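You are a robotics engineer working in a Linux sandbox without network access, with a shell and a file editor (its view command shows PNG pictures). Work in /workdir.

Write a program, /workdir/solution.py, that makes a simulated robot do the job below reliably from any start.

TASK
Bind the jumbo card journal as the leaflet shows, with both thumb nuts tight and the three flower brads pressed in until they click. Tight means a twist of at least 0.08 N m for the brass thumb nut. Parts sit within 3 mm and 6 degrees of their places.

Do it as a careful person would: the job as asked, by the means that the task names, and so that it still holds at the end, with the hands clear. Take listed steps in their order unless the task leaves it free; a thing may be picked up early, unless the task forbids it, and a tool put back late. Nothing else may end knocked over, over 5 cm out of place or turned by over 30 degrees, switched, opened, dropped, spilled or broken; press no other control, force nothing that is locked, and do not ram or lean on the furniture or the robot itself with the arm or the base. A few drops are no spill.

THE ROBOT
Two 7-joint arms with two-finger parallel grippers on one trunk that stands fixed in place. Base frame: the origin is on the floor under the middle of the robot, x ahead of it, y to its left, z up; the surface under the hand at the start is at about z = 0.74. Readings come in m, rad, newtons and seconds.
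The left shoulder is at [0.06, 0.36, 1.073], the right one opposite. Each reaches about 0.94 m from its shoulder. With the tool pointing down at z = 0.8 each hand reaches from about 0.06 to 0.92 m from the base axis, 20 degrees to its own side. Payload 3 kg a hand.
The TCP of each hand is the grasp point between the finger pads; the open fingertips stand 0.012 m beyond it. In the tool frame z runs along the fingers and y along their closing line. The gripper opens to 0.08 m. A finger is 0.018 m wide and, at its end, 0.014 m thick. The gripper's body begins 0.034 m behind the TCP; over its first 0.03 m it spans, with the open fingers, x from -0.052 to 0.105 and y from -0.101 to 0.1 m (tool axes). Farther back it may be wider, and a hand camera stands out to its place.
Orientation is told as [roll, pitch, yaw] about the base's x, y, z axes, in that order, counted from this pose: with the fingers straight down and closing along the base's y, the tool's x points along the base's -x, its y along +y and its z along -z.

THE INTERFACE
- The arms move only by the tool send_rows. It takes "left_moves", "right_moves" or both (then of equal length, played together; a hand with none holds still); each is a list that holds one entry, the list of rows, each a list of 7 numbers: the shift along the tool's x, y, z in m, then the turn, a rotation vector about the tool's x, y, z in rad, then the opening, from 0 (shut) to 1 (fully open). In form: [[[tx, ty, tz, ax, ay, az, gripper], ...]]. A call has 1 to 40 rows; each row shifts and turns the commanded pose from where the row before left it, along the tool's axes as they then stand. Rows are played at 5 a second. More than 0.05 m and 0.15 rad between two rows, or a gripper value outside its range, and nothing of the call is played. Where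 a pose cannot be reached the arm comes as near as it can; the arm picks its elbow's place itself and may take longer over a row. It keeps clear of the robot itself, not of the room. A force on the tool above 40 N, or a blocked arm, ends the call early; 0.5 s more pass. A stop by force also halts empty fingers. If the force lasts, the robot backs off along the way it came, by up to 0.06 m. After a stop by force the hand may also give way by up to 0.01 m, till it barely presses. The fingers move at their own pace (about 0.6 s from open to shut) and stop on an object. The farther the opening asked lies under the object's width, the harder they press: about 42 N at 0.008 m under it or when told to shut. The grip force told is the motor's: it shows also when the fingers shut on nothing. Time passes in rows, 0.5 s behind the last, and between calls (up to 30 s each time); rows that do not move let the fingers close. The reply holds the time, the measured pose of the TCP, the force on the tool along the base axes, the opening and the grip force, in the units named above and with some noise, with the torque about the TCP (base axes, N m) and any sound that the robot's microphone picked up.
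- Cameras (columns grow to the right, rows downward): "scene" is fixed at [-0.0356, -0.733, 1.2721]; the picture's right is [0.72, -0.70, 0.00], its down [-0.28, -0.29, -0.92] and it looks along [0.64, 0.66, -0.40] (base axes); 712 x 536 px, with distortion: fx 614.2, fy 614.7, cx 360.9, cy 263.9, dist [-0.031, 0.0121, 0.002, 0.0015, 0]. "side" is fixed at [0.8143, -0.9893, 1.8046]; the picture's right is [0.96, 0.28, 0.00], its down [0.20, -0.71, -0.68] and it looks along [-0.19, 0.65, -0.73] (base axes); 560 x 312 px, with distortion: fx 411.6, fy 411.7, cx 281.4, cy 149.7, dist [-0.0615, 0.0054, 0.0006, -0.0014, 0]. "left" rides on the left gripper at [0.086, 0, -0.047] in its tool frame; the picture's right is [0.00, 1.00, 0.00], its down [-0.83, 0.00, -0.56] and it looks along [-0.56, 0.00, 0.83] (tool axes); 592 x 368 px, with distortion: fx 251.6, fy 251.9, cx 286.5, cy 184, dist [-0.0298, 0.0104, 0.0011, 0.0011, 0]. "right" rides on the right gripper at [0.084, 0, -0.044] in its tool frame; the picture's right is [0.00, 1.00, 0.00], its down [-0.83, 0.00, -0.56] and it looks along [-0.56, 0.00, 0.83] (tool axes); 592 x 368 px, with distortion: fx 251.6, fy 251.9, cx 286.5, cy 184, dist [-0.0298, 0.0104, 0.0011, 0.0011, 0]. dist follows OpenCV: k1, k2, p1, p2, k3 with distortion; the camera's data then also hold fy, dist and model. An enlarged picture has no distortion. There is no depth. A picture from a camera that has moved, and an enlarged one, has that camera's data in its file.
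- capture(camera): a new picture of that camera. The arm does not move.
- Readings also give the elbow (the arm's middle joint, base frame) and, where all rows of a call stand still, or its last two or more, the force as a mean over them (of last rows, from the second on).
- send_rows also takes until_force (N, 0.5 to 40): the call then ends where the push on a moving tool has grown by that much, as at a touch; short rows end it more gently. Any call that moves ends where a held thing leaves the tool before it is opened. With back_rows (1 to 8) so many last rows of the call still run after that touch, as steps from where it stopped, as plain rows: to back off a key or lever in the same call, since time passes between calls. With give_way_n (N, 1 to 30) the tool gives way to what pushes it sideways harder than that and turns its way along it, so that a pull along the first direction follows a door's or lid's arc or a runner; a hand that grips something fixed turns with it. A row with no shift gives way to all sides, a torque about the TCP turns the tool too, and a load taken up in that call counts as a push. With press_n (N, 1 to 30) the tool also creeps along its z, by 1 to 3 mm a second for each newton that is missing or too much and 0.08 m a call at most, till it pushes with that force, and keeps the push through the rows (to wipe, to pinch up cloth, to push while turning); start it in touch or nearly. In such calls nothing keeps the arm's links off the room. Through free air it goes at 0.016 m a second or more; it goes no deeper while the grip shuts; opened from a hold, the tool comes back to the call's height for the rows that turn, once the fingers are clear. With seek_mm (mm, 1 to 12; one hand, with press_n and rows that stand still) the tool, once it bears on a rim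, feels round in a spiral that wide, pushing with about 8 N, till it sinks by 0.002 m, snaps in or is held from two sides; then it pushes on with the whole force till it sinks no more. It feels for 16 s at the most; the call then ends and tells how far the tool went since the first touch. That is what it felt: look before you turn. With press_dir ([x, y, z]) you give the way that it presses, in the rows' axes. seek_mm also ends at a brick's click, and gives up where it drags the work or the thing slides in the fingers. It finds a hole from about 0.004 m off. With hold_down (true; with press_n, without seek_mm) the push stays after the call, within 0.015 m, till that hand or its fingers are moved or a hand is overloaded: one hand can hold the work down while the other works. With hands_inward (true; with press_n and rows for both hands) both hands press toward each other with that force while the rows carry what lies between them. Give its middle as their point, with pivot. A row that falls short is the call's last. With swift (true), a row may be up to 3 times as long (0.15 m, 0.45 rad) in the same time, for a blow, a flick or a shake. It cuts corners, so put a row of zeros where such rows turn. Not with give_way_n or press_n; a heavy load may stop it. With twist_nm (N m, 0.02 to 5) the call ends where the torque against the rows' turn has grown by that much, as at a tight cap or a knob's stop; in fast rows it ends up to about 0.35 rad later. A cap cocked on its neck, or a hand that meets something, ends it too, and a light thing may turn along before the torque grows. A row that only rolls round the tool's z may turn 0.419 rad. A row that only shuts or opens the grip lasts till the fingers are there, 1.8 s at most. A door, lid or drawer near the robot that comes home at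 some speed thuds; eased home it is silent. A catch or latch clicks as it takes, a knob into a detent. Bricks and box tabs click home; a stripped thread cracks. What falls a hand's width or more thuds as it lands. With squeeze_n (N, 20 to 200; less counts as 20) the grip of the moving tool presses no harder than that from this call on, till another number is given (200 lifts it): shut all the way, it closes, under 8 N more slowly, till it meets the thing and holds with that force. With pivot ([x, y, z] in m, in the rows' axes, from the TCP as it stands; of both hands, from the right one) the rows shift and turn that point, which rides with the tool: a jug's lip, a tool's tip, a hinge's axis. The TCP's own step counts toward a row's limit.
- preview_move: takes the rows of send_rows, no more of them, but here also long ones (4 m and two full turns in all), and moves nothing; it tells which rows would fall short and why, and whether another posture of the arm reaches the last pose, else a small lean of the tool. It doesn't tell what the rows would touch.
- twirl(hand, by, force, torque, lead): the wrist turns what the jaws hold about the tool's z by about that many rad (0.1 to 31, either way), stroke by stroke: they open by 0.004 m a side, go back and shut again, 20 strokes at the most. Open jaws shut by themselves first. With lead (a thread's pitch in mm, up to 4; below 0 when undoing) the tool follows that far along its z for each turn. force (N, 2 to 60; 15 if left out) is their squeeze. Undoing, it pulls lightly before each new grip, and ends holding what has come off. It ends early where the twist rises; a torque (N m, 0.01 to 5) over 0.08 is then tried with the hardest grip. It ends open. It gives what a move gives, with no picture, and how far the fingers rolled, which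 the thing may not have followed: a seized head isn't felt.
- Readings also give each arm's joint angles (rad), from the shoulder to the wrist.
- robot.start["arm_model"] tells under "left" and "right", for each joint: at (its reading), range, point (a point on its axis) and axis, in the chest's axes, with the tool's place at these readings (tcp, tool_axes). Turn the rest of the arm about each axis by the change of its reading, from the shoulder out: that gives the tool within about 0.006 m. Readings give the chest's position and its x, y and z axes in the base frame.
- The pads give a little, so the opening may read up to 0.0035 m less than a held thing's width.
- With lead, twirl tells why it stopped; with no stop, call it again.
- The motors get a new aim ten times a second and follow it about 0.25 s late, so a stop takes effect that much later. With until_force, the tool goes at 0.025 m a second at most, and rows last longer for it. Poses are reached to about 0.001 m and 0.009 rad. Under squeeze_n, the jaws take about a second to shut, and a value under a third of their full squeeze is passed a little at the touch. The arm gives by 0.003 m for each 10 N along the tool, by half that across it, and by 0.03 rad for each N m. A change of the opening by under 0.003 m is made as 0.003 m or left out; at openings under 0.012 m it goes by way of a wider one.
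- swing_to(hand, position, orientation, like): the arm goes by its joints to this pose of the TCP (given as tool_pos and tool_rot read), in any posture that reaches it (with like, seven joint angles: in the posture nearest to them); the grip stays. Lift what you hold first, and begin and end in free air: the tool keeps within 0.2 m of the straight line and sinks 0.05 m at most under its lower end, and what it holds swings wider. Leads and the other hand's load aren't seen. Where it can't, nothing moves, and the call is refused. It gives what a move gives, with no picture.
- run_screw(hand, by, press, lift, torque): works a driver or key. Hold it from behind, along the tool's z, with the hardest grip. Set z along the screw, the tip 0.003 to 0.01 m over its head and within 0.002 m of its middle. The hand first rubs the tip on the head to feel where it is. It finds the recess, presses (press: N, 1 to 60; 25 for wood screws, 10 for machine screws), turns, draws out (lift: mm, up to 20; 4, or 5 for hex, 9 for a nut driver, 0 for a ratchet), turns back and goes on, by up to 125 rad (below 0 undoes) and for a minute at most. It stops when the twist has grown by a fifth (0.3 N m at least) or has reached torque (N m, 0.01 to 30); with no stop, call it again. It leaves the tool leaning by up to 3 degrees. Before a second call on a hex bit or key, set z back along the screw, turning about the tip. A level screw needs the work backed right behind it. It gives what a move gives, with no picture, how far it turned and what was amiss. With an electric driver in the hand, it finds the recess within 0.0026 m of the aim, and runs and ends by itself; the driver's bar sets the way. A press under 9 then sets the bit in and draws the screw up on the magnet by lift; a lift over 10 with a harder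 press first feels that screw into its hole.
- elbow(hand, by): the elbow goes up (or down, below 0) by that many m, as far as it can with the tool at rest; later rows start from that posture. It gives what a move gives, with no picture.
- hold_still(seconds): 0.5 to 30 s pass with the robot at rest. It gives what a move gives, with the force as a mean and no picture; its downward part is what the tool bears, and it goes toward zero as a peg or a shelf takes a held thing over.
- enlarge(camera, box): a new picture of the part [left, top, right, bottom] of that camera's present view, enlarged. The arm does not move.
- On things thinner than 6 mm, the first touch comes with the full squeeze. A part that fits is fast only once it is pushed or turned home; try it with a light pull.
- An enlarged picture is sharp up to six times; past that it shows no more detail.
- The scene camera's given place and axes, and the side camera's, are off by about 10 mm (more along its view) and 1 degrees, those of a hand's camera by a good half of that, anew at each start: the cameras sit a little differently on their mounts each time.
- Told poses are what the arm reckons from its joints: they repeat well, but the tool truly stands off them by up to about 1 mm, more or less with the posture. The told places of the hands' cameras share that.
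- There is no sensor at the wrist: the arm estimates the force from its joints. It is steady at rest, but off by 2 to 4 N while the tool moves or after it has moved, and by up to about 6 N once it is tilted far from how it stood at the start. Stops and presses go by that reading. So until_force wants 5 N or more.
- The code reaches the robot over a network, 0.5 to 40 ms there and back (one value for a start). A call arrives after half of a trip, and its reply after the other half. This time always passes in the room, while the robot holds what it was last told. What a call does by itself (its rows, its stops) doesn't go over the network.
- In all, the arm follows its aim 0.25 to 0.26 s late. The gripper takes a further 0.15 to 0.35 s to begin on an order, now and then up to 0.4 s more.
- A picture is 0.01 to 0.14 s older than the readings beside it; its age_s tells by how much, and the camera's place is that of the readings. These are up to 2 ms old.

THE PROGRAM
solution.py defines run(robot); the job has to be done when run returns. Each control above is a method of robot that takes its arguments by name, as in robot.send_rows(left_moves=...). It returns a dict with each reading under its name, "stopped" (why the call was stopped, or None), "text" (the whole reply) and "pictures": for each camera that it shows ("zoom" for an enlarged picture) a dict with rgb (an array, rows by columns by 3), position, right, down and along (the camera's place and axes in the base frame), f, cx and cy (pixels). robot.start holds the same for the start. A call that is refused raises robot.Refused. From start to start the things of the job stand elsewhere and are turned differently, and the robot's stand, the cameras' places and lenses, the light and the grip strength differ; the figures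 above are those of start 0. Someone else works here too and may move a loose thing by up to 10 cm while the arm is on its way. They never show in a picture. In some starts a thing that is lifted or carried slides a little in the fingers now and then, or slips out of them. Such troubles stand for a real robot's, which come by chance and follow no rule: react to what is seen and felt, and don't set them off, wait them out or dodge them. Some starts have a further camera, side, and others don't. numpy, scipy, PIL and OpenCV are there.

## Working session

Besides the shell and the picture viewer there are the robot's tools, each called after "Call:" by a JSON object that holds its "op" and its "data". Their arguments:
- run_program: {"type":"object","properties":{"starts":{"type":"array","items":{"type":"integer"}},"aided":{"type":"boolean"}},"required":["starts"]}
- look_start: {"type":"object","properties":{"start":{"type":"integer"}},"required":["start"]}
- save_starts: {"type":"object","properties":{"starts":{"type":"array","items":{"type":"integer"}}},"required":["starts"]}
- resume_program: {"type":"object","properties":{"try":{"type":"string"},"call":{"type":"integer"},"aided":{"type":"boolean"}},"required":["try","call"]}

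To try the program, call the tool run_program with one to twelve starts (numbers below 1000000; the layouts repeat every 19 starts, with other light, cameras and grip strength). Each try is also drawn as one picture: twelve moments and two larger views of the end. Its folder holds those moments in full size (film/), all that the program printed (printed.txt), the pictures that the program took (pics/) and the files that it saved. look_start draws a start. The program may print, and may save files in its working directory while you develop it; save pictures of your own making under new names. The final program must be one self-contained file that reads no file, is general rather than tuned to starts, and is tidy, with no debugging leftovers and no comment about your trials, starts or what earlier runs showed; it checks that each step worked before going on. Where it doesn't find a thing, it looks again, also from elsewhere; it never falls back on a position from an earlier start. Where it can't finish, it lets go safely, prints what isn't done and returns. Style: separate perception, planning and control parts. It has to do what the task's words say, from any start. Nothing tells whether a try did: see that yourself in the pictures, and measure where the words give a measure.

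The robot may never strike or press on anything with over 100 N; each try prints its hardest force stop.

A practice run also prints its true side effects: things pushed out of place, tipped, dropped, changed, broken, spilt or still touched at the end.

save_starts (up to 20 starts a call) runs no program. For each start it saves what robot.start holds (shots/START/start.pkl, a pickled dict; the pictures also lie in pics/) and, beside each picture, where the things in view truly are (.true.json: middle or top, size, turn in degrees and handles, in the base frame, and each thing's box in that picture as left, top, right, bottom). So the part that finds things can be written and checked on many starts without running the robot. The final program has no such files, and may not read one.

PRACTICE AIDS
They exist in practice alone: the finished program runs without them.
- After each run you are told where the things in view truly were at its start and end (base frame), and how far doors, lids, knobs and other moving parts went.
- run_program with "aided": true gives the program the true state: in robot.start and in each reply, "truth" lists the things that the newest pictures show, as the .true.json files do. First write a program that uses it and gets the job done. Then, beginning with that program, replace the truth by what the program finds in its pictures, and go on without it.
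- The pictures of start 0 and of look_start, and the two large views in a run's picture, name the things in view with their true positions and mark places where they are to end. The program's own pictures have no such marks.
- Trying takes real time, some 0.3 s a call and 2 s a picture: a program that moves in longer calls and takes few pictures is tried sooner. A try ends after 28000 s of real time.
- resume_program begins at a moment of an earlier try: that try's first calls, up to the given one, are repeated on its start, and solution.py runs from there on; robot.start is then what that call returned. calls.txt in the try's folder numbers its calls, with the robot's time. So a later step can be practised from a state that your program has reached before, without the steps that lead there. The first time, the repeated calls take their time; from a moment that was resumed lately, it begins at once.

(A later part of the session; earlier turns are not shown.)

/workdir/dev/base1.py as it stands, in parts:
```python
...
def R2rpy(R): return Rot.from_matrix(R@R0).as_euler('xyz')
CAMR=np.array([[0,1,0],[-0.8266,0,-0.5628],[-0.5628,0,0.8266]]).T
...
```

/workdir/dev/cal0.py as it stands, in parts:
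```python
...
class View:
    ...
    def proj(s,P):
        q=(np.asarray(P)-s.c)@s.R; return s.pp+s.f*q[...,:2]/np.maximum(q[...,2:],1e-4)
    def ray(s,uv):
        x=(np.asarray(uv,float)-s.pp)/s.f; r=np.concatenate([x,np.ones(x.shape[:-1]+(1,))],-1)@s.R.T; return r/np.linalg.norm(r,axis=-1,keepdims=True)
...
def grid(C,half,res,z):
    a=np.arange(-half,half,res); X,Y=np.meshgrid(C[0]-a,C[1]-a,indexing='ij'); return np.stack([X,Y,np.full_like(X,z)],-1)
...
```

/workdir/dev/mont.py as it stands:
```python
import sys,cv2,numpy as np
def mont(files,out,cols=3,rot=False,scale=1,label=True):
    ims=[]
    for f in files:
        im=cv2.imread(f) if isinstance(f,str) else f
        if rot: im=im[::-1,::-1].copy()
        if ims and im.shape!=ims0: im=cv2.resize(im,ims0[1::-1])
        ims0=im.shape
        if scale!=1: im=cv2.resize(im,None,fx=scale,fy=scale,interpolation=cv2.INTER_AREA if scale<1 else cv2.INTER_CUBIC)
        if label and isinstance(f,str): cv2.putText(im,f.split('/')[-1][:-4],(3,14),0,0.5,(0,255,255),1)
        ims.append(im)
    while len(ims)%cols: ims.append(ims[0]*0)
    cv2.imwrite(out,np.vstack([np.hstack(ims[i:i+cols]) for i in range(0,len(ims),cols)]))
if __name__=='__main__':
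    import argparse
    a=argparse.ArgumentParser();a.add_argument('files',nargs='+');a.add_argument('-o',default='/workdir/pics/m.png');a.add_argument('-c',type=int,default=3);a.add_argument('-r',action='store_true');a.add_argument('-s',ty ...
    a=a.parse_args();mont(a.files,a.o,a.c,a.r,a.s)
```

```bash
cd /workdir; head -1 runs/006_start4/printed.txt | cut -c1-700
cat > dev/cal1.py <<'E'
from cal0 import *
def match(pics,C):
    V=[View(p) for p in pics]; G=grid(C,0.14,0.0004,0.754); sift=cv2.SIFT_create(1500,contrastThreshold=0.02,enable_precise_upscale=True); F=[]
    for v in V:
        uv=v.proj(G).astype(np.float32); g=cv2.remap(cv2.cvtColor(v.rgb,cv2.COLOR_RGB2GRAY),uv,None,cv2.INTER_CUBIC)
        m=((uv[...,0]>8)&(uv[...,1]>8)&(uv[...,0]<v.rgb.shape[1]-8)&(uv[...,1]<v.rgb.shape[0]-8)).astype(np.uint8)
        k,de=sift.detectAndCompute(g,m); pt=np.array([q.pt for q in k]); P=G[0,0]-0.0004*np.c_[pt[:,1],pt[:,0],0*pt[:,0]]
        F.append((P,v.proj(P),de))
    M=[]
    for i in range(len(V)):
        for j in range(i):
            D=(F[i][2]**2).sum(1)[:,None]+(F[j][2]**2).sum(1)-2*F[i][2]@F[j][2].T; D[np.linalg.norm(F[i][0][:,None]-F[j][0][None],axis=2)>0.04]=1e9
            o=np.argsort(D,1)[:,:2]; a=np.arange(len(D)); ok=(D[a,o[:,0]]<0.5*D[a,o[:,1]])&(D[a,o[:,0]]<250**2)&(D.argmin(0)[o[:,0]]==a)
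            if ok.sum()<12: continue
            A,B=F[i][1][ok],F[j][1][o[ok,0]]
            H,inl=cv2.findHomography(A,B,cv2.RANSAC,1.5); inl=inl.ravel()>0
            if inl.sum()>=10: M.append((i,j,A[inl],B[inl]))
    return M
def solve(pics,M,sf=0.02,spp=1e-6,ps=(3e-4,7e-4)):
    n=len(pics)
    def views(x):
        W=[View(p,np.r_[x[:6]+x[9+6*i:15+6*i],x[6]]) for i,p in enumerate(pics)]
        for w in W: w.pp=w.pp+w.f*x[7:9]
        return W
    def res(x):
        W=views(x); out=[]
        for i,j,A,B in M:
            a,b=W[i].ray(A),W[j].ray(B); t=W[j].c-W[i].c
            e=np.cross(a,b)@t; r=e/np.sqrt((np.cross(t,a)**2).sum(1)+(np.cross(t,b)**2).sum(1))*(1+x[6])/0.0007
            out.append(r/(1+(r/2)**2)**0.25 )
        e=x[9:].reshape(-1,6)/np.array([ps[0]]*3+[ps[1]]*3)
        return np.concatenate(out+[e.ravel(),x[:3]/0.01,x[3:6]/0.012,[x[6]/sf],x[7:9]/spp])
    s=least_squares(res,np.zeros(9+6*n),x_scale=1e-3,max_nfev=12)
    sd=np.sqrt(np.diag(np.linalg.inv(s.jac.T@s.jac)))[:9]
    print(sum(len(m[2]) for m in M),'med %.2f'%np.median(abs(s.fun)),(s.x[:9]*1e3).round(1),'sd',(sd*1e3).round(1),'pv',(s.x[9:].reshape(-1,6).std(0)*1e3).round(2),end=' ')
    W=views(s.x);Z=[]
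    for i,j,A,B in M:
        a,b=W[i].ray(A),W[j].ray(B); nn=np.cross(a,b); tt=(np.cross(W[j].c-W[i].c,b)*nn).sum(1)/(nn*nn).sum(1); Z+=list((W[i].c+a*tt[:,None])[:,2])
    print('z',np.percentile(Z,[25,90]).round(4))
    return s.x[:9],W
if __name__=='__main__':
    np.set_printoptions(suppress=True,linewidth=200); out={}
    for st in (4,9,10,13):
        d=pickle.load(open(f'../runs/006_start{st}/data.pkl','rb'))
        cov=[t for t in d['start']['truth'] if t['name']=='front cover'][0]['centre']; C=[cov[0]-0.063,cov[1]+0.16]
        for h in ('left','right'):
            pics=[c['pic'] for c in d['cal'] if c['hand']==h]; M=match(pics,C)
            print(st,h); out[st,h]=solve(pics,M)[0]; solve(pics,M,spp=0.02)
            T=np.array([np.r_[c['R'].T@(c['pic']['position']-c['p']),Rot.from_matrix(CAMR.T@c['R'].T@View(c['pic']).R).as_rotvec()] for c in d['cal'] if c['hand']==h])
            print('   told mount',(T.mean(0)*1e3).round(2),(T.std(0)*1e3).round(2))
    pickle.dump(out,open('cal1.pkl','wb'))
E
cd dev; time python3 cal1.py
```

```text
{'stopped': None, 'text': 'right hand would fall short: row 2, 3, 4 (row 2: the arm is stretched; short by 0.142 m and 0.0 rad; another posture of the arm reaches the last pose)', 'right hand would fall short': 'row 2, 3, 4 (row 2: the arm is stretched; short by 0.142 m and 0.0 rad; another posture of the arm reaches the last pose)', 'truth': [{'name': 'brown spacer bead', 'centre': [0.625, -0.087, 0.754], 'size': [0.015, 0.015, 0.009], 'yaw': 163.0, 'tilt': 0, 'foot_top_z': [0.75, 0.759]}, {'name': 'brown spacer bead', 'centre': [0.458, -0.025, 0.744], 'size': [0.015, 0.015, 0.009], 'yaw': 156.0, 'tilt': 0, 'foot_top_z': [0.74, 0.749]}, {'name': 'green fern page', 'centre': [0.538, 0.163, 0
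4 left
3327 med 0.20 [-1.9  0.5  4.  -6.9  0.3  5.4  1.8 -0.  -0. ] sd [0.2 0.4 0.6 0.6 0.7 1.  1.2 0.  0. ] pv [0.11 0.09 0.12 0.22 0.21 0.15] z [0.7521 0.7612]
3327 med 0.20 [-2.   0.1  4.9 -4.6 -0.1  5.3 -1.1 -1.  -2.8] sd [0.2 0.4 0.7 1.1 0.7 1.  1.6 0.7 1.2] pv [0.09 0.08 0.05 0.26 0.17 0.16] z [0.7516 0.7607]
   told mount [ 86.1    0.12 -47.01   1.38   0.42   0.23] [0.37 0.54 0.13 0.94 0.65 0.77]
4 right
2815 med 0.15 [ -4.9  -0.3  -6.7   1.1  -3.6 -10.7  -0.6  -0.   -0. ] sd [0.2 0.4 0.7 0.6 0.7 1.  1.4 0.  0. ] pv [0.07 0.13 0.1  0.27 0.27 0.23] z [0.7523 0.7618]
2815 med 0.16 [ -5.   -0.5  -6.2   2.3  -4.  -11.   -1.9  -1.1  -1.3] sd [0.2 0.5 0.8 1.4 0.8 1.  2.  0.9 1.6] pv [0.06 0.11 0.09 0.26 0.21 0.2 ] z [0.752  0.7615]
   told mount [ 86.31  -0.07 -47.28   0.79   0.54  -0.18] [0.37 0.71 0.2  1.23 0.66 0.58]
9 left
2714 med 0.17 [-0.5 -3.3 13.  -5.  -7.4 -1.7  2.4 -0.  -0. ] sd [0.2 0.4 0.6 0.7 0.7 1.  1.5 0.  0. ] pv [0.1  0.15 0.12 0.2  0.15 0.3 ] z [0.7521 0.7612]
2714 med 0.17 [-0.5 -3.5 13.4 -3.8 -7.5 -1.7  0.9 -0.5 -1.5] sd [0.2 0.4 0.8 1.3 0.8 1.  2.1 0.8 1.5] pv [0.09 0.16 0.12 0.25 0.15 0.29] z [0.7519 0.7609]
   told mount [ 85.39   0.2  -47.07   0.27   0.63  -1.37] [0.32 0.35 0.19 0.69 0.93 0.9 ]
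9 right
2300 med 0.19 [  2.7  -1.7  -1.  -11.7   4.   -2.4   1.1  -0.   -0. ] sd [0.2 0.4 0.6 0.6 0.8 1.  1.2 0.  0. ] pv [0.13 0.15 0.12 0.23 0.17 0.3 ] z [0.752  0.7618]
2300 med 0.20 [  2.6  -1.8  -0.6 -10.8   3.8  -2.5   0.1  -0.5  -1.1] sd [0.2 0.4 0.7 1.2 0.8 1.1 1.7 0.8 1.3] pv [0.12 0.15 0.11 0.22 0.16 0.28] z [0.7518 0.7616]
   told mount [ 85.6    0.5  -47.36  -0.05   0.35  -1.52] [0.68 0.39 0.17 0.91 1.03 0.8 ]
10 left
3136 med 0.20 [ 2.1 -2.7 12.3 -6.8 -9.1 -0.3  2.7 -0.  -0. ] sd [0.2 0.4 0.6 0.6 0.7 1.  1.3 0.  0. ] pv [0.1  0.13 0.15 0.15 0.23 0.33] z [0.7523 0.7614]
3136 med 0.29 [  2.5  -0.    4.5 -19.6 -10.7   0.6  29.9   1.   15.5] sd [0.2 0.4 0.6 0.9 0.7 0.9 1.2 0.7 1. ] pv [0.5  0.32 0.74 2.15 1.14 0.57] z [0.7564 0.7659]
   told mount [ 86.24  -0.15 -46.94   0.67  -0.66   0.77] [0.45 0.58 0.17 0.44 0.5  0.59]
10 right
3570 med 0.20 [  0.1   1.4 -13.   -2.2   1.8   7.1   1.5  -0.   -0. ] sd [0.2 0.4 0.6 0.5 0.7 1.  1.1 0.  0. ] pv [0.08 0.12 0.13 0.23 0.25 0.26] z [0.752  0.7617]
3570 med 0.20 [  0.1   1.3 -12.6  -1.2   1.6   6.9   0.3  -0.5  -1.1] sd [0.2 0.4 0.8 1.2 0.7 1.  1.7 0.6 1.3] pv [0.09 0.11 0.12 0.23 0.25 0.27] z [0.7518 0.7615]
   told mount [ 86.24  -0.44 -47.34   0.88  -0.24   1.  ] [0.65 0.68 0.24 0.58 1.06 0.56]
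13 left
2874 med 0.20 [ -2.   -4.9  -6.5   0.1  -4.9 -11.7   0.2  -0.   -0. ] sd [0.2 0.4 0.6 0.7 0.7 1.  1.4 0.  0. ] pv [0.11 0.17 0.12 0.28 0.26 0.2 ] z [0.753  0.7621]
2874 med 0.20 [ -2.2  -5.3  -5.6   2.   -5.3 -11.8  -2.4  -1.7  -2.6] sd [0.2 0.4 0.8 1.3 0.8 1.  2.  0.9 1.5] pv [0.12 0.16 0.1  0.31 0.24 0.17] z [0.7526 0.7616]
   told mount [ 86.15  -0.28 -46.95  -0.54   0.08   1.19] [0.46 0.55 0.1  1.14 1.36 1.1 ]
13 right
2537 med 0.19 [ 0.8  0.3  1.1  6.5 -4.2 -3.   0.5  0.  -0. ] sd [0.2 0.4 0.6 0.6 0.7 1.  1.1 0.  0. ] pv [0.14 0.27 0.33 0.49 0.48 0.24] z [0.7521 0.7619]
2537 med 0.19 [ 0.8  0.1  1.5  7.7 -4.1 -3.2 -0.5  0.1 -1.6] sd [0.2 0.4 0.7 1.  0.8 1.  1.3 0.8 1.1] pv [0.13 0.28 0.32 0.51 0.45 0.25] z [0.7519 0.7617]
   told mount [ 86.15  -0.52 -47.25  -0.74  -1.2    0.59] [0.86 0.65 0.21 0.94 1.7  0.74]
real	1m49.468s
user	2m21.774s
sys	0m1.709s
```

```bash
cd /workdir/dev; python3 - <<'E'
from cal0 import *
from mont import mont
np.set_printoptions(suppress=True,linewidth=200)
for st in (9,13):
    d=pickle.load(open(f'../runs/006_start{st}/data.pkl','rb'))
    for h in ('left','right'):
        cs=[c for c in d['cal']+d['fing'][:1] if c['hand']==h]
        A=np.vstack([np.c_[c['R'],np.eye(3)] for c in cs]); b=np.concatenate([c['pic']['position']-c['p'] for c in cs]); x=np.linalg.lstsq(A,b,rcond=None)[0]
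        print(st,h,(x*1e3).round(2),((A@x-b).reshape(-1,3).std(0)*1e3).round(2))
        if h=='right':
          for c in cs: print('   ',((c['pic']['position']-c['p']-c['R']@[0.0861,0,-0.0471])*1e3).round(2),(Rot.from_matrix(View(c['pic']).R@CAMR.T@c['R'].T).as_rotvec()*1e3).round(1),R2rpy(c['R']).round(3))
ims=[]
for st in (4,9):
    d=pickle.load(open(f'../runs/006_start{st}/data.pkl','rb'))
    ims+=[c['pic']['rgb'][...,::-1].copy() for c in (d['fing'][:6] if st==4 else d['fing'][6:])]
mont(ims,'../pics/m.png',4,scale=0.7)
E
```

```text
9 left [ 85.67   0.01 -47.6    0.54   0.11  -0.52] [0.13 0.13 0.16]
9 right [ 85.84   0.02 -47.66  -0.03   0.91  -0.35] [0.14 0.16 0.15]
    [-0.36  1.19  0.27] [-0.4 -2.   1.1] [0.002 0.005 1.894]
    [0.21 1.3  0.27] [-1.8 -0.6  1.4] [ 0.001 -0.002  1.504]
    [0.04 1.47 0.21] [-0.8 -1.   1.1] [0.    0.187 1.503]
    [-0.1   1.1   0.03] [0.  0.1 0.6] [-0.004  0.299  1.496]
    [0.37 1.06 0.05] [-0.9 -0.5  1.4] [0.003 0.309 0.401]
    [-0.05  1.16 -0.06] [-0.7 -1.2  0.5] [-0.003 -0.201  0.402]
    [0.14 0.86 0.26] [-0.9 -1.8  1.6] [ 0.004 -0.003  0.002]
    [0.1  0.83 0.1 ] [-1.  -0.6  2.5] [-0.002  0.    -0.002]
    [0.18 0.93 0.5 ] [ 0.7 -1.7  1.7] [ 0.     0.    -1.101]
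    [0.28 0.63 0.1 ] [ 0.6 -1.4  1.7] [ 0.     0.    -1.101]
    [0.34 0.65 0.36] [-1.4 -0.4  2.8] [ 0.002 -0.003  0.003]
13 left [ 85.79  -0.04 -47.41  -0.79  -0.08  -0.47] [0.13 0.16 0.09]
13 right [ 85.72   0.1  -47.51  -0.2   -1.32  -0.2 ] [0.12 0.12 0.11]
    [-0.51 -0.92  0.43] [ 0.6 -3.1 -1.9] [0.002 0.002 1.899]
    [-0.22 -1.04  0.06] [ 0.8 -2.  -2. ] [ 0.002 -0.003  1.505]
    [-0.31 -0.89  0.04] [ 0.2 -2.1 -2.1] [-0.003  0.192  1.496]
    [-0.1  -1.01  0.1 ] [-1.2 -1.9 -1.3] [-0.     0.295  1.495]
    [ 0.37 -1.12  0.09] [-0.  -1.1 -1.1] [-0.005  0.304  0.4  ]
    [-0.12 -1.08  0.43] [-0.5 -2.  -1.5] [ 0.    -0.203  0.401]
    [ 0.11 -1.07  0.13] [-0.1 -2.1 -0.2] [ 0.     0.002 -0.002]
    [ 0.2  -1.02  0.3 ] [-1.2 -1.7 -0.4] [-0.001  0.     0.005]
    [-0.09 -1.76  0.23] [ 1.4 -2.2 -1. ] [ 0.    -0.005 -1.098]
    [-0.01 -1.59  0.23] [ 0.1 -2.6  0.1] [ 0.003  0.009 -1.1  ]
    [ 0.39 -1.11  0.07] [-1.1 -1.  -0.6] [-0.003 -0.002 -0.002]
```

View /workdir/pics/m.png

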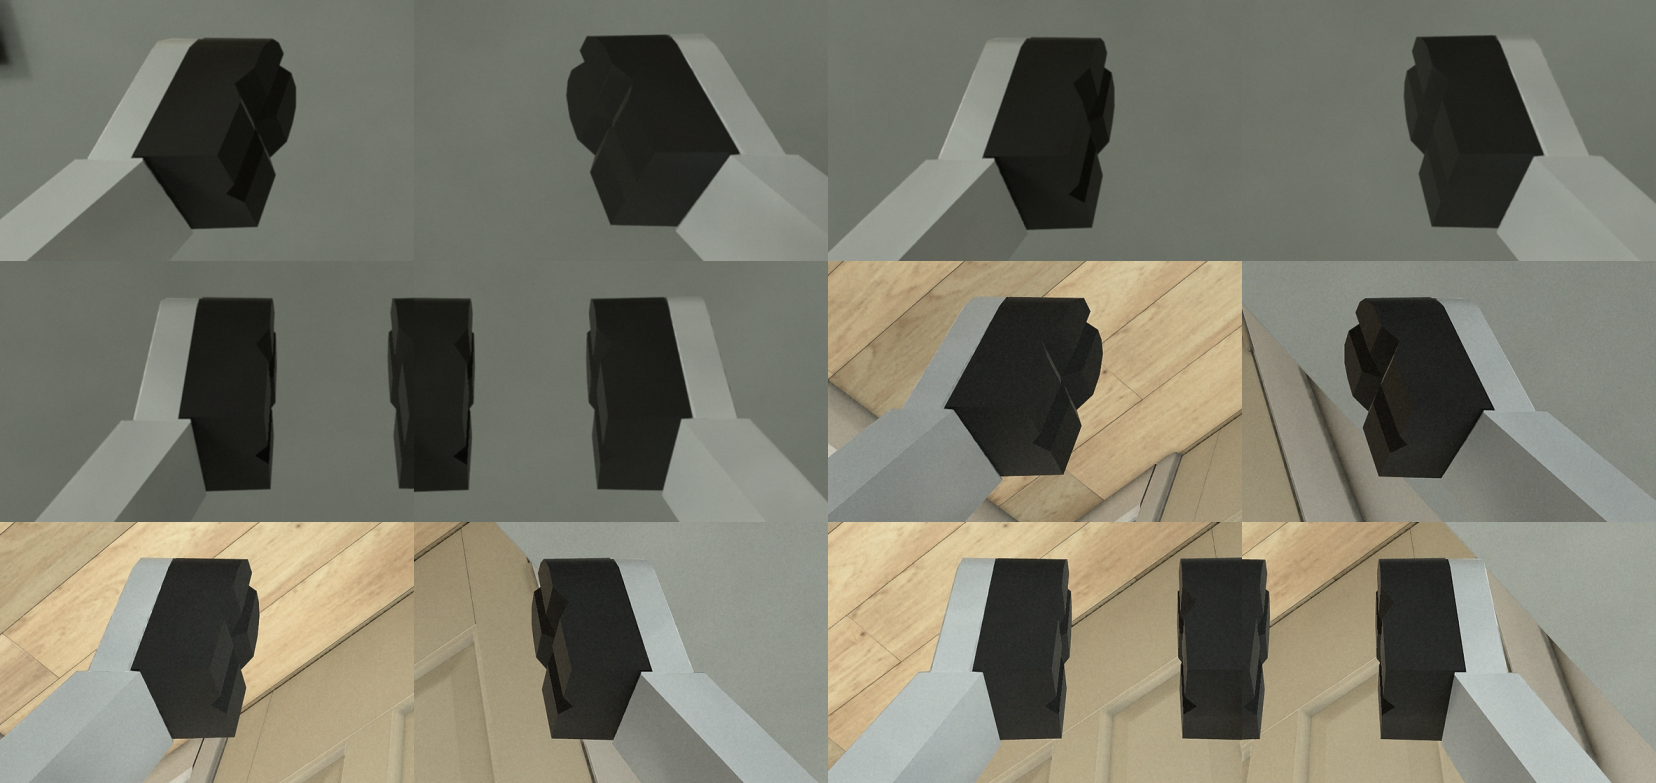

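```bash
cd /workdir/dev; cat > cal2.py <<'E'
from cal1 import *
np.set_printoptions(suppress=True,linewidth=200); out={}
MP=np.array([0.0858,0,-0.0475])
def viatool(c):
    p=dict(c['pic']); R=c['R']@CAMR; p['position']=c['p']+c['R']@MP; p['right'],p['down'],p['along']=R.T; return p
if __name__=='__main__':
  for st in (4,9,10,13):
    d=pickle.load(open(f'../runs/006_start{st}/data.pkl','rb'))
    cov=[t for t in d['start']['truth'] if t['name']=='front cover'][0]['centre']; C=[cov[0]-0.063,cov[1]+0.16]
    for h in ('left','right'):
        cs=[c for c in d['cal'] if c['hand']==h]; pics=[c['pic'] for c in cs]; M=match(pics,C)
        print(st,h); a=solve(pics,M,sf=1e-6); b=solve([viatool(c) for c in cs],M,sf=1e-6)
        out[st,h]=(a[0],b[0],[(w.c,w.R) for w in b[1]])
  pickle.dump(out,open('cal2.pkl','wb'))
E
OMP_NUM_THREADS=1 python3 cal2.py | cut -c1-62,100-; python3 - <<'E'
import pickle,cv2,numpy as np
d=pickle.load(open(f'../runs/006_start4/data.pkl','rb'))
im=d['fing'][0]['pic']['rgb'][...,::-1]; im=(255*(im/255.)**0.6).astype(np.uint8)
cv2.imwrite('../pics/m.png',cv2.resize(im[30:350,100:460],None,fx=3,fy=3,interpolation=cv2.INTER_CUBIC)); print([c['gap'] for c in d['fing']])
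E
```

```text
4 left
3327 med 0.20 [-1.9  0.6  4.2 -6.8  0.4  5.5  0.  -0.  -0. ] s ] pv [0.09 0.09 0.1  0.27 0.26 0.16] z [0.752  0.7612]
3327 med 0.20 [-2.   0.5  4.3 -6.   0.9  5.2  0.  -0.  -0. ] s ] pv [0.12 0.08 0.15 0.37 0.37 0.46] z [0.7524 0.7615]
4 right
2815 med 0.15 [ -4.9  -0.3  -6.8   1.   -3.5 -10.6  -0.   -0. .  0.  0. ] pv [0.07 0.13 0.1  0.26 0.27 0.23] z [0.7523 0.7618]
2815 med 0.15 [ -4.9  -0.3  -6.8   1.6  -3.8 -11.2  -0.   -0. .  0.  0. ] pv [0.12 0.11 0.12 0.38 0.46 0.52] z [0.7525 0.762 ]
9 left
2714 med 0.18 [-0.5 -3.3 13.4 -4.8 -7.3 -1.7  0.  -0.  -0. ] s ] pv [0.09 0.15 0.13 0.21 0.17 0.31] z [0.7521 0.7611]
2714 med 0.17 [-0.4 -3.2 13.5 -3.8 -7.1 -2.6  0.  -0.  -0. ] s ] pv [0.07 0.11 0.15 0.22 0.28 0.45] z [0.7522 0.7613]
9 right
2300 med 0.20 [  2.7  -1.6  -0.8 -11.6   4.   -2.3   0.   -0. .  0.  0. ] pv [0.12 0.15 0.12 0.26 0.17 0.32] z [0.752  0.7618]
2300 med 0.20 [  2.8  -1.5  -1.1 -11.5   4.4  -3.1   0.    0. .  0.  0. ] pv [0.13 0.09 0.13 0.3  0.24 0.51] z [0.7527 0.7624]
10 left
3136 med 0.29 [ 2.  -0.7  9.  -6.6 -9.8  1.3  0.   0.   0. ] s ] pv [0.26 0.65 0.5  4.89 0.82 0.38] z [0.7562 0.7654]
3136 med 0.29 [  2.1  -0.9   9.1  -6.1 -10.5   2.2   0.    0. .  0.  0. ] pv [0.32 0.64 0.47 4.89 1.13 0.51] z [0.7565 0.7657]
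10 right
3570 med 0.21 [  0.1   1.4 -12.8  -2.    1.8   7.1   0.   -0. .  0.  0. ] pv [0.09 0.12 0.14 0.25 0.29 0.24] z [0.752  0.7617]
3570 med 0.20 [  0.    1.  -12.3  -1.1   2.    6.8   0.   -0. .  0.  0. ] pv [0.13 0.09 0.08 0.31 0.58 0.61] z [0.7512 0.761 ]
13 left
2874 med 0.20 [ -2.   -4.9  -6.4   0.1  -4.9 -11.7   0.   -0. .  0.  0. ] pv [0.11 0.17 0.12 0.28 0.26 0.2 ] z [0.753  0.7621]
2874 med 0.20 [ -2.   -4.8  -6.3   0.9  -5.2 -11.5  -0.   -0. .  0.  0. ] pv [0.1  0.13 0.12 0.29 0.27 0.52] z [0.7533 0.7625]
13 right
2537 med 0.19 [ 0.8  0.3  1.1  6.6 -4.2 -3.1  0.   0.  -0. ] s ] pv [0.14 0.27 0.33 0.49 0.48 0.25] z [0.7521 0.7619]
2537 med 0.19 [ 0.9  0.2  1.3  6.7 -4.8 -2.8  0.   0.  -0. ] s ] pv [0.09 0.27 0.24 0.48 0.31 0.45] z [0.7519 0.7617]
[0.08, 0.08, 0.048, 0.048, 0.016, 0.016, 0.08, 0.08, 0.048, 0.048, 0.016, 0.016]
```

View /workdir/pics/m.png

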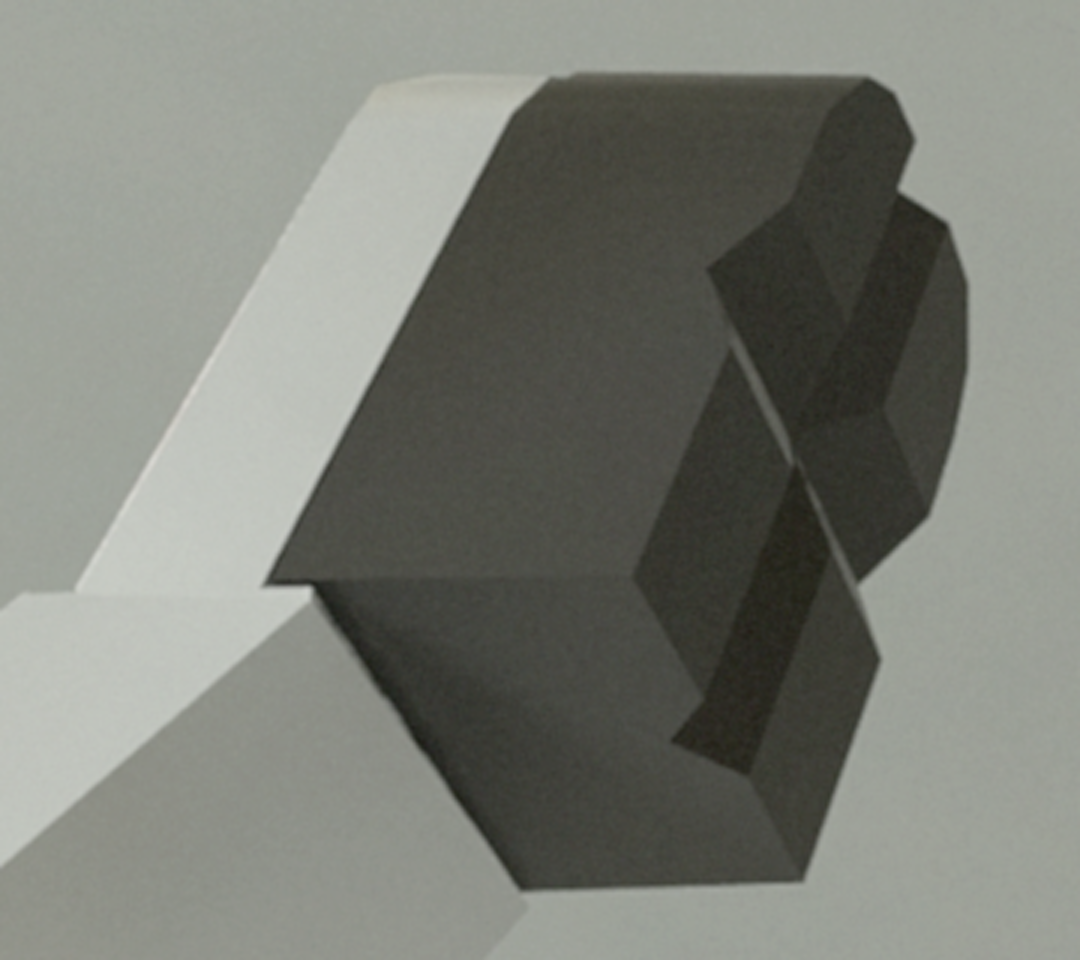

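```bash
cd /workdir/dev; cat > padfit.py <<'E'
from cal2 import *
from scipy.ndimage import map_coordinates, gaussian_filter
cal=pickle.load(open('cal2.pkl','rb'))
obs=[]
for st in (4,9,10,13):
    d=pickle.load(open(f'../runs/006_start{st}/data.pkl','rb'))
    for h in ('left','right'):
        x=cal[st,h][1][:6].copy()
        if (st,h)==(10,'left'): x=np.array([2.2,-2.9,12.7,-6.3,-9.8,0.6])*1e-3
        obs.append((x,[(c['pic'],c['gap'],(-1,1)[i%2]) for i,c in enumerate([c for c in d['fing'] if c['hand']==h])]))
def tv(pic,x):
    p=dict(pic); p['position']=MP; p['right'],p['down'],p['along']=CAMR.T; return View(p,np.r_[x,0])
px=np.array([(313,585,8),(263,585,9.3),(512,117,9.3),(580,71,8.2),(868,77,0),(895,93,0),(915,140,0),(898,190,1.3),(948,223,0),(968,285,0),(967,360,0),(930,515,0),(858,585,1.5),(881,658,0),(804,882,0),(522,890,8.7)],float)
v=tv(obs[0][1][0][0],obs[0][0]); r=v.ray((px[:,:2]-1)/3+[100,30]); P=v.c+r*((-(0.04+px[:,2]*1e-3)-v.c[1])/r[:,1])[:,None]
V0=np.c_[P[:,0],px[:,2]*1e-3,P[:,2]]; print((V0*1e3).round(1).tolist())
SEG=[(1,2,16),(3,4,10),(5,6,2),(8,9,3),(9,10,3),(10,11,6),(11,12,3),(13,14,9),(14,15,10),(15,0,10)]
def pts(V,gap,sg):
    W=V*[1,sg,1]+[0,sg*gap/2,0]; P=[];T=[]
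    for a,b,n in SEG:
        t=np.linspace(0.15,0.85,n)[:,None]; P.append(W[a]+t*(W[b]-W[a])); T.append(np.repeat((W[b]-W[a])[None]*-sg,n,0))
    return np.vstack(P),np.vstack(T)
def find(v,P,T,L):
    uv=v.proj(P); t=v.proj(P+T*0.01)-uv; t/=np.linalg.norm(t,axis=1,keepdims=True); n=np.c_[t[:,1],-t[:,0]]
    g=gaussian_filter(v.rgb.mean(2),1.0); s=np.arange(-L,L+.1,0.5); Q=uv[:,None]+s[None,:,None]*n[:,None]
    pr=map_coordinates(g,[Q[...,1],Q[...,0]],order=3,mode='nearest'); gr=np.gradient(pr,axis=1); k=gr[:,1:-1].argmax(1)+1; i=np.arange(len(k))
    o=s[k]+0.25*(gr[i,k-1]-gr[i,k+1])/(gr[i,k-1]-2*gr[i,k]+gr[i,k+1]-1e-9)
    return uv+o[:,None]*n,n
V=V0.copy(); X=np.array([o[0] for o in obs]); X0=X.copy(); nv=V.size
for L in (16,6,3):
    E=[[find(tv(p,X[k]),*pts(V,g,sg),L) for p,g,sg in o[1]] for k,o in enumerate(obs)]
    def res(z):
        V=z[:nv].reshape(-1,3); X=z[nv:].reshape(-1,6); out=[]
        for k,o in enumerate(obs):
            for (p,g,sg),(q,n) in zip(o[1],E[k]): out.append(((tv(p,X[k]).proj(pts(V,g,sg)[0])-q)*n).sum(1)/(0.3 if g>0.07 else 0.6 if g>0.04 else 2))
        r=np.concatenate(out); r=r/(1+(r/2)**2)**.25
        return np.r_[r,(V-V0).ravel()/0.002,((X-X0)/([1.5e-4]*3+[4e-4]*3)).ravel()]
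    s=least_squares(res,np.r_[V.ravel(),X.ravel()],x_scale=1e-3,max_nfev=10); V=s.x[:nv].reshape(-1,3); X=s.x[nv:].reshape(-1,6); print(np.median(abs(s.fun)))
print((V*1e3).round(2).tolist()); print(((X-X0)*1e3).round(2))
for k,o in enumerate(obs):
    def res(x):
        r=np.concatenate([((tv(p,x).proj(pts(V,g,sg)[0])-q)*n).sum(1)/0.3 for (p,g,sg),(q,n) in list(zip(o[1],E[k]))[:2]]); return r/(1+(r/2)**2)**.25
    s=least_squares(res,X[k],x_scale=1e-3); print('open only',((s.x-X0[k])*1e3).round(2),'sd',(np.sqrt(np.diag(np.linalg.inv(s.jac.T@s.jac)))*1e3).round(2),np.median(abs(s.fun)).round(2))
E
OMP_NUM_THREADS=1 python3 padfit.py
```

```text
[[9.3, 8.0, -6.1], [9.3, 9.3, -6.0], [9.1, 9.3, 8.1], [8.7, 8.2, 10.0], [7.1, 0.0, 10.8], [5.0, 0.0, 11.7], [2.4, 0.0, 11.8], [-0.5, 1.3, 11.9], [-2.2, 0.0, 11.8], [-5.4, 0.0, 11.6], [-7.4, 0.0, 10.1], [-8.7, 0.0, 5.4], [-8.5, 1.5, 3.1], [-8.6, 0.0, 0.8], [-8.5, 0.0, -5.7], [-9.3, 8.7, -5.5]]
0.48811724250953326
0.7799237525154692
0.5330436054853431
[[9.84, 7.95, -6.29], [8.96, 9.54, -13.93], [8.83, 9.54, 4.24], [6.38, 9.02, 11.39], [5.35, 0.44, 11.91], [5.22, -0.05, 11.58], [2.56, -0.07, 11.66], [-0.49, 1.3, 11.93], [-2.0, -0.03, 11.74], [-5.33, -0.04, 11.51], [-8.08, 0.02, 9.71], [-8.53, -0.16, 4.59], [-9.19, -0.26, 5.39], [-9.12, 0.3, 2.56], [-8.26, -0.08, -5.87], [-7.86, 8.0, -6.25]]
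[[ 0.02  0.06  0.05 -0.46 -0.37 -0.19]
 [-0.15  0.14 -0.23  0.06  0.28  0.55]
 [ 0.    0.09 -0.19  0.09 -0.82 -1.18]
 [-0.27 -0.18  0.5   0.38  0.35  0.48]
 [-0.15 -0.14  0.24  0.5  -0.58 -1.05]
 [-0.11  0.32 -0.58 -0.27  0.26  0.25]
 [-0.15 -0.39  0.17 -0.22 -0.2  -0.82]
 [-0.25  0.05  0.07 -0.05  0.41  0.41]]
open only [-0.06 -0.06  0.11 -1.88  0.26 -0.48] sd [0.08 0.06 0.03 0.74 0.58 0.33] 0.72
open only [-0.33  0.23 -0.27  1.01  1.55 -0.1 ] sd [0.09 0.09 0.05 0.94 0.67 0.34] 0.73
open only [ 0.28  0.23 -0.3   2.19 -3.04 -0.  ] sd [0.08 0.07 0.05 0.9  0.66 0.38] 1.33
open only [-0.25 -0.15  0.47  0.83  0.18  0.52] sd [0.09 0.08 0.04 0.85 0.66 0.37] 0.96
open only [ 0.06  0.01  0.16  2.5  -2.2  -0.26] sd [0.09 0.06 0.04 0.79 0.69 0.39] 1.38
open only [-0.32  0.42 -0.61  0.64  1.71 -0.51] sd [0.12 0.11 0.05 1.07 0.87 0.45] 0.86
open only [-0.11 -0.62  0.32 -2.76 -0.53 -0.62] sd [0.09 0.09 0.05 0.92 0.63 0.36] 0.72
open only [-0.19  0.06  0.09 -0.07 -0.04  0.62] sd [0.08 0.07 0.04 0.8  0.62 0.34] 0.66
```

```bash
cd /workdir/dev; python3 - <<'E'
s=open('padfit.py').read()
s=s.replace("W=V*[1,sg,1]","V=V[:16] if sg<0 else V[16:]; W=V*[1,sg,1]").replace("V=V0.copy(); X=","V0=np.vstack([V0,V0]); V=V0.copy(); X=")
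s=s.replace("(V-V0).ravel()/0.002","((V-V0)/np.c_[np.full(32,2e-4),np.where(V0[:,1]==0,3e-5,1.5e-4),np.full(32,2e-4)]).ravel()").replace("for L in (16,6,3):","for L in (14,8,5,3,3):").replace("max_nfev=10","max_nfev=8")
open('padfit.py','w').write(s+"\npickle.dump((V,X),open('pad.pkl','wb'))\n")
E
OMP_NUM_THREADS=1 python3 padfit.py
```

```text
[[9.3, 8.0, -6.1], [9.3, 9.3, -6.0], [9.1, 9.3, 8.1], [8.7, 8.2, 10.0], [7.1, 0.0, 10.8], [5.0, 0.0, 11.7], [2.4, 0.0, 11.8], [-0.5, 1.3, 11.9], [-2.2, 0.0, 11.8], [-5.4, 0.0, 11.6], [-7.4, 0.0, 10.1], [-8.7, 0.0, 5.4], [-8.5, 1.5, 3.1], [-8.6, 0.0, 0.8], [-8.5, 0.0, -5.7], [-9.3, 8.7, -5.5]]
0.5470861055586633
0.5092030813698183
0.4849255754928773
0.481071738438008
0.48305951748058096
[[9.27, 7.84, -6.29], [9.27, 9.25, -6.04], [9.06, 9.36, 8.05], [7.49, 8.29, 10.74], [6.58, 0.0, 11.16], [5.0, -0.02, 11.72], [2.42, -0.03, 11.83], [-0.49, 1.3, 11.93], [-2.2, -0.03, 11.83], [-5.44, -0.02, 11.59], [-7.94, -0.03, 9.75], [-8.69, -0.04, 5.5], [-8.2, 1.34, 2.96], [-8.6, -0.04, 0.8], [-8.35, -0.03, -5.7], [-8.14, 8.13, -6.01], [9.26, 7.79, -6.36], [9.06, 9.38, -6.04], [8.96, 9.42, 8.05], [8.84, 8.17, 9.75], [7.48, -0.0, 10.59], [5.0, -0.03, 11.68], [2.42, -0.03, 11.82], [-0.49, 1.3, 11.93], [-2.19, -0.02, 11.85], [-5.41, -0.02, 11.56], [-7.9, -0.03, 9.83], [-8.7, -0.03, 5.48], [-8.39, 1.44, 3.02], [-8.5, -0.06, 0.8], [-8.51, 0.01, -5.63], [-8.62, 8.33, -5.83]]
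[[ 0.01  0.02  0.11 -0.07 -0.31 -0.22]
 [-0.11  0.07 -0.16  0.1  -0.01  0.8 ]
 [-0.01  0.07 -0.16 -0.04 -0.33 -0.61]
 [-0.23 -0.21  0.55  0.87  0.07  0.69]
 [-0.11 -0.21  0.32 -0.15 -0.64 -0.65]
 [-0.05  0.25 -0.51 -0.49 -0.01  0.76]
 [-0.16 -0.44  0.23 -0.04 -0.08 -0.82]
 [-0.22  0.01  0.12  0.43  0.22  0.56]]
open only [-0.38  0.04  0.11  0.12  2.62 -1.78] sd [0.08 0.08 0.04 0.88 0.61 0.33] 0.83
open only [-0.18  0.21 -0.23  1.62  0.5   0.57] sd [0.1  0.1  0.05 1.05 0.71 0.34] 0.63
open only [-0.36  0.48 -0.4   5.49  2.52 -1.99] sd [0.09 0.08 0.05 1.08 0.72 0.39] 1.23
open only [-0.11  0.09  0.4   4.2  -0.78  1.15] sd [0.09 0.08 0.04 0.93 0.68 0.36] 0.99
open only [ 0.15 -0.41  0.46 -3.01 -2.71  0.4 ] sd [0.09 0.07 0.05 0.98 0.7  0.39] 0.98
open only [-0.02  0.22 -0.47 -0.98 -0.28  0.9 ] sd [0.15 0.14 0.06 1.38 1.04 0.52] 0.77
open only [-0.35 -0.7   0.41 -2.93  1.25 -1.51] sd [0.1  0.1  0.05 1.03 0.71 0.38] 0.78
open only [-0.16  0.21  0.05  2.51 -0.22  0.77] sd [0.08 0.08 0.04 0.88 0.62 0.33] 0.73
```

```bash
cd /workdir/dev; python3 - <<'E'
s=open('padfit.py').read()
s=s[:s.index('V0=np.vstack')]
exec(s)
V,X=pickle.load(open('pad.pkl','rb'))
idx=np.repeat(np.arange(len(SEG)),[n for a,b,n in SEG])
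for k,o in enumerate(obs):
    E=[find(tv(p,X[k]),*pts(V,g,sg),4) for p,g,sg in o[1]]
    for (p,g,sg),(q,n) in list(zip(o[1],E))[:2]:
        r=((tv(p,X[k]).proj(pts(V,g,sg)[0])-q)*n).sum(1); print(k,sg,np.array([np.median(r[idx==i]) for i in range(len(SEG))]).round(1),r[:16:3].round(1),p['f'])
    def res(x):
        r=np.concatenate([(((tv(p,x[:6]).proj(pts(V,g,sg)[0])-q)*n).sum(1)-x[6]*1e3)/0.3 for (p,g,sg),(q,n) in list(zip(o[1],E))[:2]]); return r/(1+(r/2)**2)**.25
    s=least_squares(res,np.r_[X[k],0],x_scale=1e-3); print('   open only',((s.x-np.r_[o[0],0])*1e3).round(2),np.median(abs(s.fun)).round(2))
E
```

```text
[[9.3, 8.0, -6.1], [9.3, 9.3, -6.0], [9.1, 9.3, 8.1], [8.7, 8.2, 10.0], [7.1, 0.0, 10.8], [5.0, 0.0, 11.7], [2.4, 0.0, 11.8], [-0.5, 1.3, 11.9], [-2.2, 0.0, 11.8], [-5.4, 0.0, 11.6], [-7.4, 0.0, 10.1], [-8.7, 0.0, 5.4], [-8.5, 1.5, 3.1], [-8.6, 0.0, 0.8], [-8.5, 0.0, -5.7], [-9.3, 8.7, -5.5]]
0 -1 [-0.1 -0.4 -0.1 -0.2 -0.2 -0.3 -0.1 -0.2 -0.3 -0.1] [-0.4 -0.3 -0.1 -0.1  0.   0. ] 939.5
0 1 [ 0.3  0.5 -0.2 -0.1  0.5  0.2  0.6  0.4  0.3 -0.1] [0.4 0.3 0.3 0.3 0.2 0.3] 947.6
   open only [-0.39  0.07  0.1   0.47  2.68 -1.81  0.04] 0.8
1 -1 [ 0.4  0.1 -0.3 -0.3  0.1 -0.   0.3  0.   0.1 -0. ] [0.5 0.6 0.5 0.4 0.1 0.1] 939.5
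1 1 [-0.4 -0.1 -0.6 -0.6 -0.5 -0.5 -0.2 -0.2 -0.2 -0. ] [-0.7 -0.5 -0.5 -0.4 -0.2 -0.2] 947.6
   open only [-0.18  0.13 -0.2   0.79  0.49  0.58 -0.09] 0.62
2 -1 [-0.2 -0.2  0.1 -0.1 -0.2 -0.4 -0.5 -0.9 -4.2 -1.1] [-0.4 -0.3 -0.3 -0.2 -0.1 -0. ] 939.5
2 1 [ 0.2 -0.   0.6  0.5  0.9  0.  -0.1  0.  -4.2 -0.3] [0.3 0.3 0.3 0.3 0.2 0.1] 947.6
   open only [-0.16  0.18 -0.24  1.84  0.85 -1.23 -0.26] 1.23
3 -1 [ 0.4  0.1 -0.3 -0.3  0.3  0.   0.2  0.   0.1 -0.1] [0.5 0.5 0.5 0.3 0.2 0. ] 939.5
3 1 [-0.4 -0.5 -0.7 -0.7 -0.7 -0.7 -0.4 -0.4 -0.4 -0.1] [-0.7 -0.6 -0.4 -0.3 -0.2 -0.2] 947.6
   open only [-0.11 -0.05  0.45  2.7  -0.79  1.15 -0.21] 0.76
4 -1 [-0.2  0.   0.5  0.4  0.2 -0.1 -0.5 -0.   4.2  0.1] [-0.5 -0.4 -0.3 -0.2 -0.1  0. ] 939.5
4 1 [ 0.1  0.   0.7  0.6  1.1  0.4  0.2 -0.9 -4.2  0.2] [0.1 0.1 0.1 0.1 0.  0. ] 947.6
   open only [ 0.37 -0.19  0.36 -0.19 -4.5   1.17  0.09] 0.92
5 -1 [0.3 3.7 0.3 0.2 0.6 0.5 0.9 0.6 0.3 0.1] [0.5 0.5 0.4 0.  0.  0.2] 939.5
5 1 [-0.2 -2.9  0.   0.  -0.  -0.   0.1  0.2 -0.1 -0.1] [-0.5 -0.2 -0.2 -0.1 -0.1 -0. ] 947.6
   open only [-0.27  0.18 -0.44 -1.22  1.46 -0.09  0.27] 0.7
6 -1 [-0.1 -0.2  0.2  0.2  0.1  0.1  0.3  0.1 -0.2 -0.1] [-0.3 -0.2 -0.1 -0.1 -0.   0. ] 939.5
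6 1 [ 0.3  0.5  0.3  0.4  1.   0.5  0.8  0.7  0.5 -0.1] [0.3 0.4 0.3 0.4 0.3 0. ] 947.6
   open only [-0.34 -0.47  0.31 -0.58  1.16 -1.41  0.22] 0.83
7 -1 [ 0.3  0.1 -0.   0.   0.7  0.4  0.6  0.3  0.1 -0.2] [ 0.5  0.4  0.3  0.3  0.  -0.4] 939.5
7 1 [-0.5 -0.2 -0.3 -0.3 -0.3 -0.4 -0.2 -0.1 -0.3 -0.3] [-0.8 -0.8 -0.7 -0.5 -0.4 -0.3] 947.6
   open only [-0.17  0.18  0.06  2.17 -0.19  0.76 -0.04] 0.7
```

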